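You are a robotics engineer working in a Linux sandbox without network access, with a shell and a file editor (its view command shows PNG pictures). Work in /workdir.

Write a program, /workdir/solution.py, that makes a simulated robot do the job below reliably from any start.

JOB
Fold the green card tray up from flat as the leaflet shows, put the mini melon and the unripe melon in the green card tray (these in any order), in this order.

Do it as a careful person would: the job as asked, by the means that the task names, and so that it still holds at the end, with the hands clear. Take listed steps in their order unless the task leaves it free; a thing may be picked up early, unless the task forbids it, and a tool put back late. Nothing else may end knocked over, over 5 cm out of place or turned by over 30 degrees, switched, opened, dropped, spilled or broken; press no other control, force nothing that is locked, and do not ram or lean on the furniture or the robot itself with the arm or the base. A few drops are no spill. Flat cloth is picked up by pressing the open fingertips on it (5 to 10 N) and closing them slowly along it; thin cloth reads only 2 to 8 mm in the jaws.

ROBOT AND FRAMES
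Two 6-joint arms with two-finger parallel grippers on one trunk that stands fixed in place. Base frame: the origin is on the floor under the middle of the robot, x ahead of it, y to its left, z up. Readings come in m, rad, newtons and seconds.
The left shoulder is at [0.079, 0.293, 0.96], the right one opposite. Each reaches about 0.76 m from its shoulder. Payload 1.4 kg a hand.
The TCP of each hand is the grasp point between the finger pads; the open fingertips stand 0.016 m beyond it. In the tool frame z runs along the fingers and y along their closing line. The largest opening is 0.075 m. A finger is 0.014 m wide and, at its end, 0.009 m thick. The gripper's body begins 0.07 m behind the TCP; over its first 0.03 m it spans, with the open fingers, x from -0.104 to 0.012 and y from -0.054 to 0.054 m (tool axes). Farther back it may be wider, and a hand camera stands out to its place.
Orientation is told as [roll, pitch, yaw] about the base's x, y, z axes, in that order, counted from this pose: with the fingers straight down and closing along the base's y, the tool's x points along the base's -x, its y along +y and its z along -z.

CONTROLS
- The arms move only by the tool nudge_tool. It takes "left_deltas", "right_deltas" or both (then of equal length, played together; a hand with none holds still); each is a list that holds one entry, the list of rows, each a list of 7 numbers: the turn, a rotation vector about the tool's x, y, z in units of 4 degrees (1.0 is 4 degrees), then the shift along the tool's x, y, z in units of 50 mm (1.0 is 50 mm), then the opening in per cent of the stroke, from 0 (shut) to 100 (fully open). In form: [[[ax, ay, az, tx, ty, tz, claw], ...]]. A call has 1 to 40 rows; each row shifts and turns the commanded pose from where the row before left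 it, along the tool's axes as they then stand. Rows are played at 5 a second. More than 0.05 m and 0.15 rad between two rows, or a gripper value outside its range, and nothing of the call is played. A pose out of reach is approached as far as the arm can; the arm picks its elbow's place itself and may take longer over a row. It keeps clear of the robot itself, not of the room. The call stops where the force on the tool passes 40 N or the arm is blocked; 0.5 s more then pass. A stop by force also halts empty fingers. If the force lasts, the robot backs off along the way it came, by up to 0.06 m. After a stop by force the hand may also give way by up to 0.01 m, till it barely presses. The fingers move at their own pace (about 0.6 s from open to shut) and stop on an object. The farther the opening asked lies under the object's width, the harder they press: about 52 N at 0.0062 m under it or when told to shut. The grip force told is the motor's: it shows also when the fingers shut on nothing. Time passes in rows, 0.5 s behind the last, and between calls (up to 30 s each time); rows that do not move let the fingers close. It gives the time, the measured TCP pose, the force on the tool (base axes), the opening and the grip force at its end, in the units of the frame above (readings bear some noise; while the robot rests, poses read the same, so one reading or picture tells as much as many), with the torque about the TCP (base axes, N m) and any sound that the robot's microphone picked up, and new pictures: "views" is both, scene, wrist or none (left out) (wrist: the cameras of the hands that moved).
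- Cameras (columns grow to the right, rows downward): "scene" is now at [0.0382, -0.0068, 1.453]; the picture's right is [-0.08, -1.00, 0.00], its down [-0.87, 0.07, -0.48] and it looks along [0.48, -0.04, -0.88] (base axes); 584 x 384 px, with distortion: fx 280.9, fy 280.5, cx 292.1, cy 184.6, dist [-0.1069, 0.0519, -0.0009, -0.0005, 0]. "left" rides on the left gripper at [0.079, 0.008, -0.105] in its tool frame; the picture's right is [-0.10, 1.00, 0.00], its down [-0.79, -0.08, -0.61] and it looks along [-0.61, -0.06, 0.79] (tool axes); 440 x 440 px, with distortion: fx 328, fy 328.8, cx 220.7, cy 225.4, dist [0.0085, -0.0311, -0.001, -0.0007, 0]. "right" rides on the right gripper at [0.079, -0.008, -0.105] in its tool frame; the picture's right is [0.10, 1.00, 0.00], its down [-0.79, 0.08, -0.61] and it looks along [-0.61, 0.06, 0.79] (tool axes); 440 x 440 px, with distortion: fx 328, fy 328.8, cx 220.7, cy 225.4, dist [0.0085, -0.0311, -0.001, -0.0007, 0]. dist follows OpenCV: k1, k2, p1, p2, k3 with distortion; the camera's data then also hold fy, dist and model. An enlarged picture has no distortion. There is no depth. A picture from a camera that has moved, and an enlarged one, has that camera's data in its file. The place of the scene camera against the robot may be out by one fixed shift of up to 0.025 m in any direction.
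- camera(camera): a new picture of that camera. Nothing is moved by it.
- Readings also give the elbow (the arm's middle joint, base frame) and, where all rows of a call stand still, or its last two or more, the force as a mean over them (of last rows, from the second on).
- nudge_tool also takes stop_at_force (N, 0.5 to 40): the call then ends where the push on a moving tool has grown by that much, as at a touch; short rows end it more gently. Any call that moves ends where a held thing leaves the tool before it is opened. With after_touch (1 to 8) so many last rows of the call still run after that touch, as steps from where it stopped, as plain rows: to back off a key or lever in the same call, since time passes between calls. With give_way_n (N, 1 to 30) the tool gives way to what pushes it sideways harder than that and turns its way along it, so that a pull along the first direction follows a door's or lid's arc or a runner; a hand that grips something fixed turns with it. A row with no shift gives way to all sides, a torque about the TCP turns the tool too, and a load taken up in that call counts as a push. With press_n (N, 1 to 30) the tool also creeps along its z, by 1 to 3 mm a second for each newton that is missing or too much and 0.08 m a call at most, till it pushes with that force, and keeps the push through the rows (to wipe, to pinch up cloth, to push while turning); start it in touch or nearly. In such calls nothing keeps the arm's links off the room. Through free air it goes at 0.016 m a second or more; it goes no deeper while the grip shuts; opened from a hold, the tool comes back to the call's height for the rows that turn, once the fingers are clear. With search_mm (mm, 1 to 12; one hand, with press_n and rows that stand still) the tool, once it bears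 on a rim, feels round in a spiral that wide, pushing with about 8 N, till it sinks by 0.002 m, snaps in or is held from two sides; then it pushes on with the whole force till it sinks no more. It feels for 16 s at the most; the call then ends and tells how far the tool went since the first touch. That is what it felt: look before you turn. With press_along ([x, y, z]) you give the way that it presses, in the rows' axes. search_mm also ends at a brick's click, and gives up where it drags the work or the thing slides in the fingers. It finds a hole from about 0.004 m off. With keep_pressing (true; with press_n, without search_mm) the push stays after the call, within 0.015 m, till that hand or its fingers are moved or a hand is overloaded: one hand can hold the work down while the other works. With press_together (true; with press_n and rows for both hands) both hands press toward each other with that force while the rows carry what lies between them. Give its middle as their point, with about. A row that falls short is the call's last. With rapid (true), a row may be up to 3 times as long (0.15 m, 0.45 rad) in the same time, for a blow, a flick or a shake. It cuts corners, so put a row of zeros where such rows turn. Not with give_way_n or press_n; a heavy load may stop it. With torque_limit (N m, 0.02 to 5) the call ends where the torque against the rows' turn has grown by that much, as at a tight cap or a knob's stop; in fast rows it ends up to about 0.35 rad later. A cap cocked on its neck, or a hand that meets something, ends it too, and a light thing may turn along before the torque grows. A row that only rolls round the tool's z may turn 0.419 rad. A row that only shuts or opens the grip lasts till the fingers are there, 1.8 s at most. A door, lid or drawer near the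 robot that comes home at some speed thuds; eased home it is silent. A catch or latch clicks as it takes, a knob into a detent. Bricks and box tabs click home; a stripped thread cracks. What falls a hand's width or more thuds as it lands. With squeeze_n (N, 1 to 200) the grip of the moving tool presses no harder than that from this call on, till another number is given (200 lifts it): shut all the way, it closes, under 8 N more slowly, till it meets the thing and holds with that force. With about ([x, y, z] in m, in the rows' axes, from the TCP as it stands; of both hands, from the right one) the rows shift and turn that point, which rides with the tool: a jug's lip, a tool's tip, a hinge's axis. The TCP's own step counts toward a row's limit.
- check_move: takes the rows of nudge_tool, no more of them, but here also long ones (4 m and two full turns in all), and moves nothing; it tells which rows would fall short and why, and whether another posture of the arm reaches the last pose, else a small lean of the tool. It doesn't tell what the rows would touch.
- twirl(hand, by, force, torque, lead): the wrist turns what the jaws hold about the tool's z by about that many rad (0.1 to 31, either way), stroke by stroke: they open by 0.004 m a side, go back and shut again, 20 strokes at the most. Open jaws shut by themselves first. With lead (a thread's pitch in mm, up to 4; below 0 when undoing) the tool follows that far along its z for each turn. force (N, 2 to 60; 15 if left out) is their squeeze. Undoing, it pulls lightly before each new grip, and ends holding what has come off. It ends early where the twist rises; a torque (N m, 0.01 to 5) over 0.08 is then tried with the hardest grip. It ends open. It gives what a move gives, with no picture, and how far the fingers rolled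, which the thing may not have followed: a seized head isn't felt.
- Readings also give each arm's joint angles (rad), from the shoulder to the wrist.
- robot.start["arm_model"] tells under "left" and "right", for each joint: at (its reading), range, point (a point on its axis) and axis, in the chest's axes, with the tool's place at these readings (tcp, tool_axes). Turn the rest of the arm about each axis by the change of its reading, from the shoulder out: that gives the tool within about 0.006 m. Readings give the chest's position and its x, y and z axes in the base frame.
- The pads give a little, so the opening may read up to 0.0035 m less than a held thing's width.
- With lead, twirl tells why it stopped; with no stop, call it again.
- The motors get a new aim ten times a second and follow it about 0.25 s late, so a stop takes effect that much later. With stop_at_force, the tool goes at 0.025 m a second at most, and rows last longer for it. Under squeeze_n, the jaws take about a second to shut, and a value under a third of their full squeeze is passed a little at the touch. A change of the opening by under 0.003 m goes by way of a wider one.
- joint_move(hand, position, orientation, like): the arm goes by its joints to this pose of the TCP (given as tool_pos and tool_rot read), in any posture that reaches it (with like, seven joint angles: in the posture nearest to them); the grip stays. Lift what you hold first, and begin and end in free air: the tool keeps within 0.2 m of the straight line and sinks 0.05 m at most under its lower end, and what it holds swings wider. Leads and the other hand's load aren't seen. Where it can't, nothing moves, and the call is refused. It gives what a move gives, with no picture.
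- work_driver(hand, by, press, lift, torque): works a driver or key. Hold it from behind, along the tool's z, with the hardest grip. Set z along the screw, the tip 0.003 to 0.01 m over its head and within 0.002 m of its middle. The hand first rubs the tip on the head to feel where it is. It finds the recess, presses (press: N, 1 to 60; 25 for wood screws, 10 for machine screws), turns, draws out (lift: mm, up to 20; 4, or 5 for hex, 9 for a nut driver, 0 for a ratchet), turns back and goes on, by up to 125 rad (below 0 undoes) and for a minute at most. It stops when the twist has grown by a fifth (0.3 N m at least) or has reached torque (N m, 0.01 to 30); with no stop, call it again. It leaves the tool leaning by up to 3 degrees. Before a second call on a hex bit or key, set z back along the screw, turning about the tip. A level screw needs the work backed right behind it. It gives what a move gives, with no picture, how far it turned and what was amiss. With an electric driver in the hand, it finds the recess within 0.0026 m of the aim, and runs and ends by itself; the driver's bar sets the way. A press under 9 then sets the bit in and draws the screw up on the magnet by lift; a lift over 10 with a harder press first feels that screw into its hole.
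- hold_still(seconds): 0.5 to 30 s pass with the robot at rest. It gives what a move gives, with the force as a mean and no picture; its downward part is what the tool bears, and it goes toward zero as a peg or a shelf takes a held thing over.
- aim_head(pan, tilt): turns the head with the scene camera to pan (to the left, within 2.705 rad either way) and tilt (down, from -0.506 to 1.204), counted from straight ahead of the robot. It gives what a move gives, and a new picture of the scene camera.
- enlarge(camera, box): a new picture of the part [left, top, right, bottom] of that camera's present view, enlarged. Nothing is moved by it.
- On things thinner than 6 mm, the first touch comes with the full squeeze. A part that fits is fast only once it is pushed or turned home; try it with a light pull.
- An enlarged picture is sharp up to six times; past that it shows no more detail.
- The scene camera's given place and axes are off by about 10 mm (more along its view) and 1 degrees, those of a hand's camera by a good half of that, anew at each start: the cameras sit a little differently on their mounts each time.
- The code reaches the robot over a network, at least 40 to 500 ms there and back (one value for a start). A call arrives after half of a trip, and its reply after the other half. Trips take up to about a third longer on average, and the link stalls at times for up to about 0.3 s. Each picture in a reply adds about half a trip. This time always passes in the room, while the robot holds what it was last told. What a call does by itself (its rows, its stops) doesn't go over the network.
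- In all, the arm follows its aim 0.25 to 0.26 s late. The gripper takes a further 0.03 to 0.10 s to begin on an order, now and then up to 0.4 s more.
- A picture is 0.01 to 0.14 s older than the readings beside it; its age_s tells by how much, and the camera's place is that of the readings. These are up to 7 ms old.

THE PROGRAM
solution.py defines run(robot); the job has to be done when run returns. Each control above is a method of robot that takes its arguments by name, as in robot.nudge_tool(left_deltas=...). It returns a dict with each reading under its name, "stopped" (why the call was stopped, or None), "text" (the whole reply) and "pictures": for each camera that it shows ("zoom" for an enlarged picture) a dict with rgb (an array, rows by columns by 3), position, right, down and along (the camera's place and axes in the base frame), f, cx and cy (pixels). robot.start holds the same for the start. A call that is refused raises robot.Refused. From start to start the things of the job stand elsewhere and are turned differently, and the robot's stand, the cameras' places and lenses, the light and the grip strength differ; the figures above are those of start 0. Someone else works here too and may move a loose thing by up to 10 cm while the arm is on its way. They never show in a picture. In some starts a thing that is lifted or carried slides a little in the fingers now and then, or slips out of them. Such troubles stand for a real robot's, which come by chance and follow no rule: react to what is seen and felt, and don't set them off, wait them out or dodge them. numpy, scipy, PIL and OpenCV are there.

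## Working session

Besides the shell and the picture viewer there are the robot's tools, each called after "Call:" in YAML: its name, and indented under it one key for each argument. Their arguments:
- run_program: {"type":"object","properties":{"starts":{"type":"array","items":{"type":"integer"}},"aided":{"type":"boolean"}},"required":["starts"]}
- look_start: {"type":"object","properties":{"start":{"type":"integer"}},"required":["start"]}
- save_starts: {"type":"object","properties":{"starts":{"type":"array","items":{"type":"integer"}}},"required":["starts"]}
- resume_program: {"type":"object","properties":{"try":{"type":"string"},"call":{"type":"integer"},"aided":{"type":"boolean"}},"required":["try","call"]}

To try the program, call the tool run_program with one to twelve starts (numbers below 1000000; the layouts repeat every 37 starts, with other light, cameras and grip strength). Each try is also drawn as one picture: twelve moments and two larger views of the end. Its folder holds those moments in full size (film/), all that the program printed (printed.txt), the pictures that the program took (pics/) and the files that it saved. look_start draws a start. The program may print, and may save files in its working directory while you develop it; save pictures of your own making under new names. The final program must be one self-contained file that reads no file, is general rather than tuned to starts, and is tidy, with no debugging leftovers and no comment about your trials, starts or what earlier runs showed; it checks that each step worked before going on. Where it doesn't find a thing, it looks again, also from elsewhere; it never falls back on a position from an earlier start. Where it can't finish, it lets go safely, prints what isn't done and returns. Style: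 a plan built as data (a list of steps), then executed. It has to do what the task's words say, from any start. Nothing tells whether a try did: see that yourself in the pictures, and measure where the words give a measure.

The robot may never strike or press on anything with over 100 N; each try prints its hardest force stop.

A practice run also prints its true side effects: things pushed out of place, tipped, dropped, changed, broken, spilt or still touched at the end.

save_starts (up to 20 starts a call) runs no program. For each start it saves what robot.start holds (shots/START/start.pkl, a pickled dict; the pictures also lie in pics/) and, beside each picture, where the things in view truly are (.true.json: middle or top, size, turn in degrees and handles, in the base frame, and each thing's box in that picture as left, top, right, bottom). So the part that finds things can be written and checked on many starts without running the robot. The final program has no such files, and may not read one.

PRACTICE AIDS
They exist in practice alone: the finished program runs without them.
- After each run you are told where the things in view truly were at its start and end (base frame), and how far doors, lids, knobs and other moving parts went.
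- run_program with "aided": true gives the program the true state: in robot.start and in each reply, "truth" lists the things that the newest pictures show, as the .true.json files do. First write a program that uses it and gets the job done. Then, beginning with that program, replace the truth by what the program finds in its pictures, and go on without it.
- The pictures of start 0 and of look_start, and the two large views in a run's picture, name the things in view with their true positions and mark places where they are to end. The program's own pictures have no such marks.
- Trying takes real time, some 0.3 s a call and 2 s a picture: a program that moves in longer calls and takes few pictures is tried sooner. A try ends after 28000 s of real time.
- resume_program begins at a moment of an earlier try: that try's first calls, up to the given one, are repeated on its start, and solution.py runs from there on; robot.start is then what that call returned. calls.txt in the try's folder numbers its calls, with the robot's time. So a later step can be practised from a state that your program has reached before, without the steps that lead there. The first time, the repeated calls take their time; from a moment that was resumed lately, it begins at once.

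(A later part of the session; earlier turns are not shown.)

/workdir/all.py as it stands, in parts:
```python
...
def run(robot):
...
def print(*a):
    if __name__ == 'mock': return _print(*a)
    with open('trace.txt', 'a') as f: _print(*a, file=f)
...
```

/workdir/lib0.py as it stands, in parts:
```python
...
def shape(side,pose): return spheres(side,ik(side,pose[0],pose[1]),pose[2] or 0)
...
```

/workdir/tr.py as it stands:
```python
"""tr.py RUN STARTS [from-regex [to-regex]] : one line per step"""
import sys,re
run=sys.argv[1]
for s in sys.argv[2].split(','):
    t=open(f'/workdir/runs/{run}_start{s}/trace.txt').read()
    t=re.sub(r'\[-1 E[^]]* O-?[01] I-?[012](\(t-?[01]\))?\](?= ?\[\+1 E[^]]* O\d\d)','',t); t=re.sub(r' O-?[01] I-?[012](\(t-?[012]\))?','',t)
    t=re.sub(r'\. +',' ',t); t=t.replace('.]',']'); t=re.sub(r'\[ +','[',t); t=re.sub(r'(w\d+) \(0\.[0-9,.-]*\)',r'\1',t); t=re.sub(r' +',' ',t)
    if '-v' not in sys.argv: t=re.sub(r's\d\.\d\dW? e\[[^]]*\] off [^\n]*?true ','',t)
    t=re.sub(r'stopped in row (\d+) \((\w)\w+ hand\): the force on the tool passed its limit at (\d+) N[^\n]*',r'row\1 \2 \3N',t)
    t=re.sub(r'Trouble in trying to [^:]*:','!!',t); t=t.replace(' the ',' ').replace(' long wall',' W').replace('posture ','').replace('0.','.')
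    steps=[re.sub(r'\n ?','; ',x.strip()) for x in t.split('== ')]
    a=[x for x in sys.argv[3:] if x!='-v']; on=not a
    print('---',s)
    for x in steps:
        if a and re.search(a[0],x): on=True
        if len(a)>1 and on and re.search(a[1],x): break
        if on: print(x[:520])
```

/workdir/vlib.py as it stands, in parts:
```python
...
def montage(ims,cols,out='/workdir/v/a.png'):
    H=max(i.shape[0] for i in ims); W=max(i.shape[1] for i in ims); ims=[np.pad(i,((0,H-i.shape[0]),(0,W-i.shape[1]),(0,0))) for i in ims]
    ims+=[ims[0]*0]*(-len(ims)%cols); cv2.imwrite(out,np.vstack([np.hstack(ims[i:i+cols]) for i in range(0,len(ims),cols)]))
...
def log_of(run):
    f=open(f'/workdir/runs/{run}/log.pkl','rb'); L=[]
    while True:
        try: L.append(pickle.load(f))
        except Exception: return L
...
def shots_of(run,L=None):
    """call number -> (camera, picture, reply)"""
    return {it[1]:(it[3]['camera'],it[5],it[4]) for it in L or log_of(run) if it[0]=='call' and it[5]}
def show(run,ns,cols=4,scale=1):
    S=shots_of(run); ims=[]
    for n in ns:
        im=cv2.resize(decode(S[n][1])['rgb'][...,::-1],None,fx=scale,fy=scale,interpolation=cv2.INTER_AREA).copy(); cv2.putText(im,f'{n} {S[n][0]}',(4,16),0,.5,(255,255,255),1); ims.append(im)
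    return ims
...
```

```bash
cd /workdir && python3 tr.py 049 0,5,16,34 'lift' | sed 's/aim [lr] e\[[^]]*\]; //g; s/ e\[[^]]*\]//g'
```

```text
--- 0
#23 32s lift far W; STOP #30 row5 r 40N; hold [85 -26] l at [79 137 -2] z(.00,.10) x-180; at edge 6 dz 0 l [79 139 1] F[-4 3 4] w0; lifted l [78 120 41] F[0 8 -4] w0 W3,26 ; SEE l (.273,.055,-45) W1,7
#46 95s lift far W; hold [87 -18] l at [79 137 -0] z(-.00,.10) x-180; at edge 3 dz -0 l [79 143 1] F[-2 6 5] w0; lifted l [78 118 41] F[3 7 -2] w0 W1,44 ; SEE l (.268,.052,-45) W1,19
#61 drag to (.328,.052,-45) W; SEE l (.322,.056,-44) W1,19
#78 178s lift near W; hold [84 22] r at [89 -134 -5] z(-.00,-.10) x180; at edge 1 dz -11 r [90 -142 -7] F[1 -7 -4] w0; lifted r [90 -118 38] F[1 -13 3] w0 W53,19 ; SEE r (.322,.055,-44) W24,19
#102 221s fold near W; hold [-2 23] r at [75 -125 10] z(-.37,.07) x-178; STOP #117 row23 r 42N; !! right hand was stopped: row23 r 42N; SEE l (.322,.054,-44) W40,19
#128 269s fold near W; hold [-47 23] r at [40 -116 25] z(-.37,.07) x-178; STOP #141 row22 r 42N; !! right hand was stopped: row22 r 42N; SEE l (.321,.054,-44) W43,19
#152 316s fold near W; hold [-48 23] r at [40 -114 27] z(-.37,.07) x-178; STOP #165 row22 r 42N; !! right hand was stopped: row22 r 42N; SEE l (.321,.053,-44) W45,19
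#176 362s fold near W; hold [-48 22] r at [39 -113 28] z(-.37,.07) x-178; STOP #189 row22 r 42N; !! right hand was stopped: row22 r 42N; SEE l (.320,.053,-44) W46,19; Stopped: could not fold near W Not done: raise Ws; turn ears in; close right end; close left end; put melons in tray.
--- 5
#23 34s lift far W; hold [83 -26] l at [81 133 -2] z(.00,.10) x180; at edge 2 dz -1 l [81 140 0] F[0 5 4] w0; lifted l [81 123 43] F[5 9 -2] w0 W0,41 ; SEE l (.314,.113,-33) W0,16
#45 96s lift near W; hold [83 23] r at [80 -129 -3] z(-.00,-.10) x180; at edge 6 dz 1 r [80 -131 4] F[1 -6 -2] w0; lifted r [80 -111 51] F[-0 -11 1] w0 W48,16 ; SEE r (.314,.113,-33) W21,16
#70 140s fold near W; hold [-48 23] r at [37 -125 9] z(-.37,.07) x-178; pushed r [35 -115 34] F[5 -18 17] w0 W33,16 ; SEE r (.315,.114,-31) W33,16
#92 190s fold near W; hold [-47 24] r at [36 -121 21] z(-.37,.07) x-178; pushed r [41 -86 19] F[2 -14 5] w0 W17,16 ; SEE r (.323,.164,-12) W35,16
#106 drag to (.293,.134,-12) W; SEE l (.299,.138,-12) W34,16
#122 284s fold near W; STOP #129 row4 l 46N; hold [-0 25] r at [72 -120 19] z(-.20,.08) x-179; STOP #136 row24 r 42N; !! right hand was stopped: row24 r 42N; SEE l (.306,.160,2) W34,18 [+1 E0,4]
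#149 drag to (.366,.070,2) W34; SEE l (.357,.077,0) W36,18
#162 390s fold near W; hold [80 24] r at [-2 -118 22] z(.20,.08) x149; pushed r [-1 -30 30] F[-1 -5 24] w0 W148,18 [-1 E-31,0] [+1 E-31,1]; SEE r (.356,.076,0) W93,18 [-1 E-36,0] [+1 E-36,1]
#181 440s fold far W; hold [44 -27] l at [-34 129 4] z(.37,-.07) x-117; pushed l [-36 53 18] F[-0 10 9] w0 W93,136 [-1 E-36,-4] [+1 E-36,-4]; SEE l (.356,.076,0) W93,81 [-1 E-36,-1] [+1 E-36,-1]
#203 493s turn in near ear of left end; !! arms cannot reach that part of tray; SEE l (.356,.076,0) W93,81 [-1 E-36,-1] [+1 E-36,-1]
#213 520s turn in near ear of left end; !! arms cannot reach that part of tray; SEE l (.356,.076,0) W93,81 [-1 E-36,-1] [+1 E-36,-1]
#218 537s turn in near ear of left end; !! arms cannot reach that part of tray; SEE l (.356,.076,0) W93,81 [-1 E-36,-1] [+1 E-36,-1]
#223 554s turn in near ear of left end; !! arms cannot reach that part of tray; SEE l (.356,.076,0) W93,81 [-1 E-36,-1] [+1 E-36,-1]; Stopped: could not turn in near ear of left end Not done: turn ears in; close right end; close left end; put melons in tray.
--- 16
#23 32s lift far W; hold [48 -25] l at [52 132 -1] z(.00,.10) x180; at edge 4 dz 1 l [53 137 1] F[-0 6 5] w0; lifted l [54 117 43] F[5 12 -2] w0 W0,39 [+1 E0,-2]; SEE l (.316,.059,-63) W0,15
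#45 94s lift near W; hold [83 20] r at [80 -132 0] z(-.25,-.10) x179; at edge 3 dz -6 r [80 -139 -1] F[0 -8 -4] w0; lifted r [81 -118 43] F[-0 -12 1] w0 W48,15 ; SEE r (.317,.058,-64) W21,15
#73 142s fold near W; hold [44 22] r at [100 -128 8] z(-.37,.07) x-178; pushed r [99 -37 31] F[10 -8 30] w0 W143,15 [-1 E-17,0] [+1 E-11,0]; SEE r (.316,.057,-64) W85,15 [-1 E-7,0] [+1 E2,0]
#95 211s fold far W; hold [83 -26] l at [38 130 1] z(.37,-.07) x-92; pushed l [36 34 29] F[-7 8 21] w0 W85,146 [-1 E-7,-24] [+1 E1,-24]; SEE l (.316,.058,-64) W85,89 [-1 E-7,-23] [+1 E1,-23]
#121 drag to (.376,.058,-94) W; SEE l (.381,.060,-94) W84,89 [-1 E-7,-23] [+1 E1,-23]
#138 311s turn in near ear of left end; hold [82 -0] l at [-168 -78 27] z(.17,-.00) x-15; pushed l [-87 -55 45] F[-1 4 -2] w0 W77,89 [-1 E158,-23] [+1 E1,-23]; SEE l (.381,.060,-94) W76,89 [-1 E94,-23] [+1 E1,-23]
#158 359s turn in far ear of left end; hold [82 0] l at [-164 91 30] z(.32,-.00) x-0; pushed l [-85 51 53] F[-1 -5 2] w0 W76,80 [-1 E94,155] [+1 E1,-23]; SEE l (.381,.060,-94) W76,80 [-1 E94,92] [+1 E1,-23]
#170 386s turn in near ear of right end; hold [-39 -3] r at [170 -77 29] z(-.17,.00) x-149; pushed r [89 -61 49] F[1 0 2] w0 W73,80 [-1 E94,92] [+1 E158,-23]; SEE r (.381,.060,-94) W73,80 [-1 E94,92] [+1 E95,-23]
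#192 437s turn in far ear of right end; hold [-38 -3] r at [166 96 32] z(-.32,.00) x-147; pushed r [88 61 60] F[3 -5 0] w0 W73,76 [-1 E94,92] [+1 E95,160]; SEE r (.381,.060,-94) W73,76 [-1 E94,92] [+1 E95,96]
#204 470s ease back far ear of right end; hold [-38 -3] r at [111 46 54] z(-.17,.00) x-149; pushed r [114 41 54] F[-1 4 -0] w0 W73,88 [-1 E94,92] [+1 E95,66]; SEE r (.381,.060,-94) W73,86 [-1 E94,92] [+1 E95,77]
#215 483s square far ear of right end; hold [-38 -3] r at [129 35 48] z(-.32,.00) x-147; pushed r [83 64 55] F[4 -6 1] w0 W73,66 [-1 E94,92] [+1 E95,156]; SEE r (.381,.060,-94) W73,73 [-1 E94,92] [+1 E95,96]
#227 508s ease back far ear of right end; hold [-38 -3] r at [112 47 59] z(-.17,.00) x-119; pushed r [113 42 59] F[-3 4 -0] w0 W73,78 [-1 E94,92] [+1 E95,80]; SEE r (.382,.060,-94) W73,78 [-1 E94,92] [+1 E95,80]
#238 521s square far ear of right end; hold [-38 -4] r at [128 40 53] z(-.32,.00) x-147; pushed r [81 70 55] F[3 -4 1] w0 W73,64 [-1 E94,92] [+1 E95,163]; SEE r (.382,.060,-94) W73,72 [-1 E94,92] [+1 E95,98]
#250 546s straighten near W; hold [-38 -4] r at [97 -90 41] z(-.20,.00) x-0; pushed r [97 -77 46] F[3 -5 -0] w0 W92,72 [-1 E94,92] [+1 E95,98]; SEE r (.382,.059,-94) W85,72 [-1 E94,92] [+1 E95,98]
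#261 567s straighten far W; hold [-39 -4] r at [97 92 48] z(-.20,.00) x-119; pushed r [99 77 50] F[-2 8 -1] w0 W85,92 [-1 E94,92] [+1 E95,98]; SEE r (.382,.059,-94) W85,90 [-1 E94,92] [+1 E95,98]
#272 588s lift flap of right end; hold [-38 -4] r at [254 2 0] z(.10,.00) x-90; at edge 6 dz -6 r [257 5 -6] F[5 3 -1] w0; lifted r [229 4 74] F[4 -1 -0] w0 W85,90 [+1 E95,98 O28 I23(t12)]; SEE r (.382,.059,-94) W85,90 [-1 E94,92] [+1 E95,98 O6 I0(t-0)]
#290 613s raise outer wall of right end; hold [-38 -4] r at [255 4 -0] z(-.08,-.00) x-90; pushed r [108 5 98] F[5 -4 4] w0 W85,90 [+1 E95,98 O91 I33(t20)]; SEE r (.382,.059,-94) W85,90 [+1 E95,98 O50 I10(t9)]
#308 646s roll inner wall of right end over; hold [-38 -4] r at [197 3 89] z(-.10,-.00) x-90; pushed r [108 3 25] F[0 -2 5] w31 W86,90 [+1 E92,94 O90 I151(t99)]; pinched r [122 2 26] F[-9 7 4] w10 W86,90 [+1 E90,90 O90 I179(t70)]; SEE r (.384,.055,-96) W86,90 [+1 E90,90 O90 I179(t69)]
#322 668s press tabs of right end home; hold [-39 -3] r at [120 -1 67] z(.00,.17) x-90; pressed r [122 -4 65] F[0 -0 26] w0 W86,90 [+1 E90,90 O90 I179(t70)]; SEE r (.384,.055,-96) W86,90 [+1 E90,90 O90 I179(t69)]
#333 681s press tabs of right end home; hold [-39 -3] r at [120 -1 67] z(.00,.17) x-90; pressed r [123 -5 65] F[-1 1 26] w0 W86,90 [+1 E90,90 O90 I178(t70)]; SEE r (.384,.055,-96) W86,90 [+1 E90,90 O90 I178(t69)]
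#344 694s press tabs of right end home; hold [-38 -3] r at [119 -1 67] z(.00,.17) x-90; pressed r [123 -4 65] F[0 2 28] w0 W86,90 [+1 E90,90 O90 I178(t70)]; SEE r (.384,.055,-96) W86,90 [+1 E90,90 O90 I178(t70)]
#355 708s press tabs of right end home; hold [-38 -3] r at [119 -1 67] z(.00,.17) x-90; pressed r [123 -5 65] F[-0 -0 26] w0 W86,90 [+1 E90,90 O90 I178(t70)]; SEE r (.384,.055,-96) W86,90 [+1 E90,90 O90 I178(t70)]; Stopped: could not press tabs of right end home Not done: close right end; close left end; put melons in tray.
--- 34
#23 29s lift far W; hold [-47 -26] l at [-48 132 -1] z(.00,.10) x180; at edge -3 dz -2 l [-49 144 -1] F[1 7 6] w0; lifted l [-48 123 39] F[1 10 -2] w0 W1,38 ; SEE l (.355,.252,-13) W1,14
#45 87s lift near W; hold [42 23] r at [25 -127 -1] z(.13,-.10) x1; at edge 13 dz 7 r [23 -123 12] F[-0 -9 -2] w0; lifted r [24 -108 50] F[0 -2 2] w0 W16,14 ; SEE r (.355,.252,-13) W16,14
#71 drag to (.385,.192,-13) W; SEE l (.372,.217,-14) W16,14
#87 188s fold near W; hold [83 23] r at [35 -124 4] z(.37,.07) x-2; pushed r [34 -24 45] F[-6 1 12] w0 W142,14 [-1 E-15,0] [+1 E-15,0]; SHORT call 106 1.4s for 5 rows; SEE r (.372,.216,-14) W84,14 [-1 E-6,0] [+1 E-6,0]
#110 drag to (.402,.186,-74) W; !! right hand did not get where it was sent; SEE l (.371,.215,-14) W84,14 [-1 E-6,0] [+1 E-6,0]
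#121 drag to (.401,.185,-74) W; SEE l (.403,.189,-73) W84,14 [-1 E-6,0] [+1 E-6,0]
#134 339s fold far W; hold [83 -28] l at [2 132 2] z(.37,-.07) x-92; pushed l [1 39 25] F[-4 6 15] w0 W84,140 [-1 E-6,-11] [+1 E-6,-11]; SEE l (.396,.191,-70) W84,84 [-1 E-6,-2] [+1 E-6,-2]
#157 389s turn in near ear of left end; hold [84 -27] l at [-172 -78 29] z(.00,.00) x-30; pushed l [-93 -55 45] F[-0 1 2] w0 W76,84 [-1 E152,-2] [+1 E-6,-2]; SEE l (.396,.192,-70) W76,84 [-1 E90,-2] [+1 E-6,-2]
#170 420s turn in far ear of left end; hold [83 -27] l at [-172 77 33] z(.17,-.00) x-0; pushed l [-89 60 53] F[-1 -3 0] w0 W76,75 [-1 E90,160] [+1 E-6,-2]; SEE l (.396,.193,-70) W76,75 [-1 E90,95] [+1 E-6,-2]
#182 446s turn in near ear of right end; hold [-42 1] r at [168 -80 29] z(-.32,.00) x-163; pushed r [85 -59 51] F[-1 6 -0] w0 W73,75 [-1 E90,95] [+1 E156,-2]; SEE r (.396,.193,-70) W72,75 [-1 E90,95] [+1 E92,-2]
#204 drag to (.396,.193,-90) W; SEE l (.403,.197,-86) W85,75 [-1 E90,95] [+1 E92,-1]
#220 528s turn in far ear of right end; hold [-81 -1] r at [161 82 37] z(-.32,-.00) x-163; pushed r [76 68 65] F[6 -7 2] w0 W85,77 [-1 E90,95] [+1 E92,36]; SEE r (.403,.198,-86) W85,81 [-1 E90,95] [+1 E92,27]
#239 566s turn in far ear of right end; hold [-80 -1] r at [156 53 37] z(-.32,-.00) x-147; pushed r [78 58 55] F[5 -7 -0] w0 W85,69 [-1 E90,95] [+1 E92,150]; SEE r (.403,.198,-86) W85,73 [-1 E90,95] [+1 E92,88]
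#251 592s straighten far W; hold [-80 -1] r at [89 92 50] z(-.35,.30) x-146; pushed r [87 80 57] F[-4 10 -3] w0 W85,92 [-1 E90,95] [+1 E92,88]; SEE r (.403,.198,-87) W85,84 [-1 E90,95] [+1 E92,88]
#262 606s lift flap of right end; hold [-81 -3] r at [251 3 0] z(.10,.13) x-89; at edge 11 dz 1 r [249 4 4] F[7 -1 0] w0; lifted r [218 3 86] F[6 -7 0] w0 W85,84 [+1 E92,88 O30 I22(t11)]; SEE r (.403,.198,-87) W85,84 [-1 E90,95] [+1 E92,88 O7 I-1(t-1)]
#279 630s raise outer wall of right end; hold [-81 -2] r at [252 -1 2] z(-.08,.20) x-121; pushed r [102 -0 108] F[6 -5 2] w0 W85,84 [+1 E92,92 O90 I28(t17)]; SEE r (.403,.198,-87) W85,84 [+1 E92,88 O50 I8(t6)]
#296 661s roll inner wall of right end over; hold [-81 -2] r at [195 5 89] z(-.00,.17) x-90; SHORT call 302 5.8s for 31 rows; pushed r [102 6 58] F[-3 3 2] w54 W86,85 [+1 E92,90 O88 I116(t91)]; pinched r [110 6 60] F[-6 5 4] w10 W86,86 [+1 E90,90 O89 I162(t95)]; SHORT call 307 1.3s for 6 rows; !! a pose is out of right arm's reach; SEE l (.403,.198,-87) W85,84 [+1 E90,90 O89 I85(t51)]
#319 698s roll inner wall of right end over; hold [-81 -1] r at [123 2 92] z(.00,.32) x-90; pushed r [99 2 33] F[-5 4 1] w30 W85,85 [+1 E89,89 O89 I151(t92)]; pinched r [107 2 35] F[-7 6 2] w8 W85,85 [+1 E90,90 O90 I180(t69)]; SEE r (.403,.199,-87) W85,84 [+1 E88,88 O52 I111(t52)]
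#342 733s roll inner wall of right end over; hold [-82 -0] r at [110 5 75] z(.00,.32) x-90; pushed r [109 1 57] F[3 -2 38] w31 W85,92 [+1 E93,122 O79 I114(t62)]; pinched r [110 1 59] F[3 -4 35] w20 W85,92 [+1 E92,123 O86 I114(t4)]; SEE r (.403,.199,-87) W85,84 [+1 E92,88 O52 I98(t36)]
#358 756s roll inner wall of right end over; hold [-82 -0] r at [116 5 85] z(.00,.32) x-90; pushed r [99 5 33] F[-5 5 1] w30 W85,85 [+1 E89,89 O88 I154(t64)]; pinched r [108 5 33] F[-6 5 -0] w8 W85,84 [+1 E90,90 O90 I180(t67)]; SEE r (.403,.199,-87) W85,84 [+1 E89,88 O52 I100(t36)]; Stopped: could not roll inner wall of right end over Not done: close right end; close left end; put melons in tray.
```

```bash
cd /workdir && python3 tr.py 049 3,11 'fold' | sed 's/aim [lr] e\[[^]]*\]; //g; s/ e\[[^]]*\]//g; s/\(w[0-9]*\) W[^;]*\(\[+1[^;]*\);/\1 \2;/; s/SEE . ([^)]*)/SEE/' | cut -c1-330
```

```text
--- 3
#85 162s fold near W; hold [-47 22] r at [32 -128 7] z(-.20,.08) x-179; pushed r [33 -39 29] F[4 -7 22] w0 [+1 E-23,0]; SEE W92,14 [-1 E-34,0] [+1 E-33,0]
#106 drag to (.349,.216,-80) W; SEE W92,14 [-1 E-34,0] [+1 E-33,0]
#122 256s fold far W; hold [81 -30] l at [-1 131 1] z(.20,-.08) x-91; pushed l [-2 36 24] F[-3 5 17] w0 [+1 E-33,-15]; SEE W92,87 [-1 E-34,-12] [+1 E-33,-12]
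#146 drag to (.372,.190,-78) W; SEE W92,86 [-1 E-34,-12] [+1 E-33,-12]
#163 342s turn in near ear of left end; hold [79 -1] l at [-165 -94 30] z(-.32,-.00) x-33; pushed l [-104 -58 52] F[-2 0 4] w0 [+1 E-33,-12 O2 I0(t-0)]; SEE W93,86 [-1 E4,-12 O0 I3(t1)] [+1 E-33,-12]
#184 391s turn in near ear of left end; hold [78 -3] l at [-172 -63 29] z(.00,.00) x-15; pushed l [-90 -48 42] F[-1 4 -1] w0 [+1 E-33,-12]; SEE W82,86 [-1 E92,-12] [+1 E-33,-12]
#196 416s turn in far ear of left end; hold [78 -3] l at [-171 83 32] z(.17,-.00) x15; pushed l [-91 55 54] F[-1 -5 -1] w0 [+1 E-33,-12]; SEE W82,72 [-1 E92,87] [+1 E-33,-12]
#208 441s turn in near ear of right end; hold [1 -0] r at [156 -105 28] z(-.17,.00) x-149; pushed r [82 -59 51] F[1 -1 2] w0 [+1 E160,-12]; SEE W80,72 [-1 E92,87] [+1 E96,-12]
#230 drag to (.354,.196,-83) W; SEE W89,72 [-1 E92,87] [+1 E96,-12]
#246 521s turn in far ear of right end; hold [-82 -1] r at [167 89 29] z(-.32,.00) x-147; pushed r [87 64 59] F[7 -9 1] w0 [+1 E96,159]; SEE W89,70 [-1 E92,87] [+1 E96,94]
#265 565s ease back near ear of right end; hold [-82 -1] r at [108 -31 50] z(-.17,.00) x-90; pushed r [111 -28 51] F[-5 5 -1] w0 [+1 E77,94]; SEE W89,70 [-1 E92,87] [+1 E78,94]
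#276 579s square near ear of right end; hold [-82 -1] r at [125 -29 49] z(-.17,.00) x-149; pushed r [76 -60 54] F[3 -1 0] w0 [+1 E167,94]; SEE W84,70 [-1 E92,87] [+1 E100,94]
#288 603s ease back near ear of right end; hold [-82 -0] r at [105 -37 54] z(-.17,.00) x-90; pushed r [111 -34 55] F[3 -5 1] w0 [+1 E78,94]; SEE W84,70 [-1 E92,87] [+1 E81,94]
#299 617s straighten near W; hold [-82 -0] r at [88 -80 45] z(-.37,.16) x4; pushed r [87 -75 54] F[2 -5 2] w0 [+1 E81,94]; SEE W92,70 [-1 E92,87] [+1 E81,94]
#310 632s straighten far W; hold [-83 -1] r at [98 93 49] z(-.19,.32) x-150; pushed r [96 80 56] F[-3 8 1] w0 [+1 E81,94]; SEE W92,87 [-1 E92,87] [+1 E81,94]
#321 652s lift flap of right end; hold [-82 -1] r at [253 -2 0] z(.10,-.00) x-90; at edge 9 dz 1 r [252 2 4] F[4 3 -0] w0; lifted r [218 -0 87] F[3 -4 -1] w0 [+1 E83,94 O6 I-2(t-1)]; SEE W89,87 [-1 E92,87] [+1 E83,94 O6 I-2(t-1)]
#338 673s raise outer wall of right end; hold [-82 -1] r at [255 -2 1] z(-.08,.20) x-91; pushed r [97 -1 111] F[5 -5 -1] w0 [+1 E85,94 O13 I8(t9)]; SEE W88,87 [+1 E85,94 O13 I8(t9)]
#355 703s raise outer wall of right end; hold [-82 -1] r at [248 -1 22] z(-.08,.20) x-91; pushed r [98 1 112] F[6 -5 0] w0 [+1 E90,94 O90 I35(t26)]; SEE W88,87 [+1 E90,94 O50 I14(t12)]
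#367 727s roll inner wall of right end over; hold [-82 -0] r at [195 -3 95] z(-.00,.17) x-90; pushed r [107 -2 34] F[5 -5 3] w32 [+1 E90,90 O89 I150(t98)]; STOP #375 row4 l 40N; !! right hand was stopped: row4 l 40N; SEE W87,87 [+1 E90,90 O89 I111(t53)]
#386 759s roll inner wall of right end over; hold [-80 -1] r at [116 -0 71] z(.00,.17) x-90; STOP #399 row30 r 42N; !! right hand was stopped: row30 r 42N; SEE W88,87 [+1 E89,89 O52 I111(t53)]
#410 802s roll inner wall of right end over; hold [-82 -2] r at [115 -1 72] z(.00,.17) x-90; STOP #423 row31 r 41N; !! right hand was stopped: row31 r 41N; SEE W89,87 [+1 E100,94 O52 I111(t53)]
#434 845s roll inner wall of right end over; hold [-79 -2] r at [115 -1 72] z(.00,.17) x-90; STOP #447 row30 r 43N; !! right hand was stopped: row30 r 43N; SEE W90,87 [+1 E100,94 O52 I111(t53)]; Stopped: could not roll inner wall of right end over Not done: close right end; close left end; put melons in tray.
--- 11
#70 119s fold near W; hold [-85 23] r at [1 -124 8] z(-.20,.08) x-179; pushed r [3 -32 30] F[4 -6 20] w0 [+1 E-19,0]; SEE W89,15 [-1 E-21,0] [+1 E-21,0]
#91 161s fold far W; hold [-2 -26] l at [-68 127 -4] z(.37,-.07) x-92; pushed l [-74 34 14] F[-12 10 26] w0 [+1 E-21,-38]; SEE W89,93 [-1 E-21,-37] [+1 E-21,-37]
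#118 drag to (.393,.091,-80) W; SEE W89,93 [-1 E-21,-37] [+1 E-21,-36]
#135 250s turn in near ear of left end; hold [81 -0] l at [-171 -87 27] z(.00,.00) x-30; pushed l [-95 -50 41] F[-2 1 0] w0 [+1 E-21,-36]; SEE W76,93 [-1 E91,-36] [+1 E-21,-36]
#155 294s turn in far ear of left end; hold [81 0] l at [-159 103 32] z(.32,.00) x-0; pushed l [-86 53 50] F[-2 -4 0] w0 [+1 E-21,-36]; SEE W76,83 [-1 E91,93] [+1 E-21,-36]
#167 320s turn in near ear of right end; hold [-40 -0] r at [164 -89 30] z(-.17,.17) x-164; pushed r [86 -55 53] F[0 2 1] w0 [+1 E163,-36]; SEE W75,83 [-1 E91,93] [+1 E98,-36]
#189 370s turn in far ear of right end; hold [-81 -1] r at [161 107 29] z(-.32,-.00) x180; pushed r [88 60 56] F[3 -7 2] w0 [+1 E98,161]; SEE W75,82 [-1 E91,93] [+1 E98,96]
#211 426s ease back near ear of right end; hold [-81 -2] r at [106 -42 59] z(.00,.00) x-90; pushed r [110 -40 57] F[-3 4 -0] w0 [+1 E80,96]; SEE W76,82 [-1 E91,93] [+1 E80,96]
#222 441s square near ear of right end; hold [-81 -2] r at [128 -34 56] z(-.17,.00) x-165; pushed r [83 -67 49] F[0 5 0] w0 [+1 E172,96]; SEE W72,82 [-1 E91,93] [+1 E103,96]
#234 466s ease back near ear of right end; hold [-81 -2] r at [102 -46 60] z(.00,.00) x-90; pushed r [110 -44 59] F[-2 3 -1] w0 [+1 E79,96]; SEE W75,82 [-1 E91,93] [+1 E84,96]
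#245 480s ease back far ear of right end; hold [-81 -2] r at [112 42 54] z(-.17,.00) x-149; pushed r [113 38 56] F[-2 4 1] w0 [+1 E84,70]; SEE W75,90 [-1 E91,93] [+1 E84,78]
#256 495s square far ear of right end; hold [-80 -2] r at [131 34 46] z(-.32,-.16) x177; pushed r [84 64 55] F[-2 7 -1] w0 [+1 E84,166]; SEE W75,80 [-1 E91,93] [+1 E84,98]
#268 518s ease back far ear of right end; hold [-80 -1] r at [110 45 54] z(-.17,.00) x-149; pushed r [112 39 56] F[-2 6 1] w0 [+1 E84,70]; SEE W75,87 [-1 E91,93] [+1 E84,82]
#279 532s straighten near W; hold [-81 -2] r at [101 -91 50] z(-.20,.00) x31; pushed r [103 -81 56] F[2 -7 4] w0 [+1 E84,82]; SEE W82,87 [-1 E91,93] [+1 E84,82]
#291 554s straighten near W; hold [-80 -1] r at [98 -83 50] z(-.19,.16) x31; pushed r [99 -81 55] F[-2 -2 3] w0 [+1 E84,82]; SEE W90,87 [-1 E91,93] [+1 E84,82]
#302 566s lift flap of right end; hold [-80 -2] r at [255 3 -2] z(.10,-.00) x-90; at edge 10 dz -1 r [253 6 0] F[6 -1 1] w0; lifted r [225 5 80] F[3 -0 -0] w0 [+1 E84,82 O25 I27(t14)]; SEE W90,87 [-1 E91,93] [+1 E84,82 O5 I-3(t-2)]
#319 590s lift flap of right end; hold [-81 -2] r at [253 3 0] z(.10,-.00) x-90; at edge 8 dz -1 r [253 3 1] F[6 6 2] w0; lifted r [223 2 78] F[2 1 -0] w0 [+1 E84,82 O32 I18(t9)]; SEE W89,87 [-1 E91,93] [+1 E84,82 O8 I0(t-0)]
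#335 608s raise outer wall of right end; hold [-81 -2] r at [254 3 4] z(-.08,.20) x-91; pushed r [102 3 106] F[-2 5 3] w0 [+1 E90,90 O90 I30(t22)]; SEE W88,87 [+1 E90,90 O50 I12(t10)]
#352 638s roll inner wall of right end over; hold [-81 -1] r at [192 2 91] z(.00,.00) x-90; pushed r [105 -1 34] F[-2 4 12] w31 [+1 E90,90 O89 I152(t98)]; pinched r [111 0 36] F[-2 7 10] w9 W88,87 [+1 E90,90 O90 I180(t69)]; SEE W88,87 [+1 E89,89 O52 I112(t53)]
#366 658s roll inner wall of right end over; hold [-80 -1] r at [113 1 70] z(.00,.00) x-90; STOP #372 row31 r 42N; !! right hand was stopped: row31 r 42N; SEE W88,87 [+1 E89,98 O52 I106(t53)]
#383 688s roll inner wall of right end over; hold [-80 -2] r at [120 3 76] z(.00,.00) x-90; STOP #396 row31 r 40N; !! right hand was stopped: row31 r 40N; SEE W88,92 [+1 E103,98 O52 I108(t50)]
#407 731s roll inner wall of right end over; hold [-82 -3] r at [119 2 74] z(.00,.00) x-90; STOP #420 row31 r 41N; !! right hand was stopped: row31 r 41N; SEE W89,92 [+1 E103,98 O52 I111(t52)]; Stopped: could not roll inner wall of right end over Not done: close right end; close left end; put melons in tray.
```

```bash
cd /workdir && cat > t.py <<'E'
from vlib import *
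def near(run,n,cam,scale=1,box=None):
    S=shots_of(run); n=min(S,key=lambda k:abs(k-n)+99*(S[k][0][0]!=cam)); im=show(run,[n])[0]
    if box: im=im[box[1]:box[3],box[0]:box[2]]
    im=cv2.resize(im,(440,440*im.shape[0]//im.shape[1]),interpolation=cv2.INTER_CUBIC); im=np.clip(255*(im/200.)**.75,0,255).astype('u1'); cv2.putText(im,f'{run[4:]} {n}',(4,36),0,.5,(255,255,255),1); return im
L=log_of('049_start16'); print([(it[1],it[2][:3],it[3].get('camera','')[:1]) for it in L if it[0]=='call' and 308<it[1]<334])
montage([near('049_start16',315,'r',box=(120,110,340,330)),near('049_start16',317,'r',box=(120,110,340,330)),near('049_start16',328,'r',box=(120,110,340,330)),
 near('049_start29',84,'r'),near('049_start0',110,'s'),near('049_start5',86,'r')],3)
E
python3 t.py
```

```text
[(309, 'nud', ''), (310, 'cam', 'r'), (311, 'enl', 's'), (312, 'nud', ''), (313, 'nud', ''), (314, 'nud', ''), (315, 'cam', 'r'), (316, 'nud', ''), (317, 'cam', 'r'), (318, 'nud', ''), (319, 'nud', ''), (320, 'nud', ''), (321, 'cam', 'r'), (322, 'enl', 's'), (323, 'nud', ''), (324, 'cam', 'r'), (325, 'enl', 's'), (326, 'nud', ''), (327, 'nud', ''), (328, 'nud', ''), (329, 'cam', 'r'), (330, 'nud', ''), (331, 'nud', ''), (332, 'cam', 'r'), (333, 'enl', 's')]
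```

```bash
cd /workdir; ls; wc -l src/*.py dev.py
```

```text
__pycache__
all.py
body.py
cmap.py
col.py
crop.py
dev.py
e1.py
e2.py
e3.py
e4.py
e5.py
e6.py
e7.py
e8.py
e9.py
ed.py
geo.py
leaf.pkl
lib0.py
mk.sh
mock.out
mock.py
mont.py
old
p.out
pics
runs
shots
solution.py
src
start0
t.py
t1.py
t2.py
t3.py
t4.py
t5.py
tab.py
top.py
tr.py
tr.sh
v
vlib.py
   211 src/a_arm.py
    94 src/b_tray.py
    96 src/c_rig.py
   409 src/d_plan.py
   395 src/e_see.py
   488 src/f_steps.py
   128 src/g_run.py
   118 dev.py
  1939 total
```

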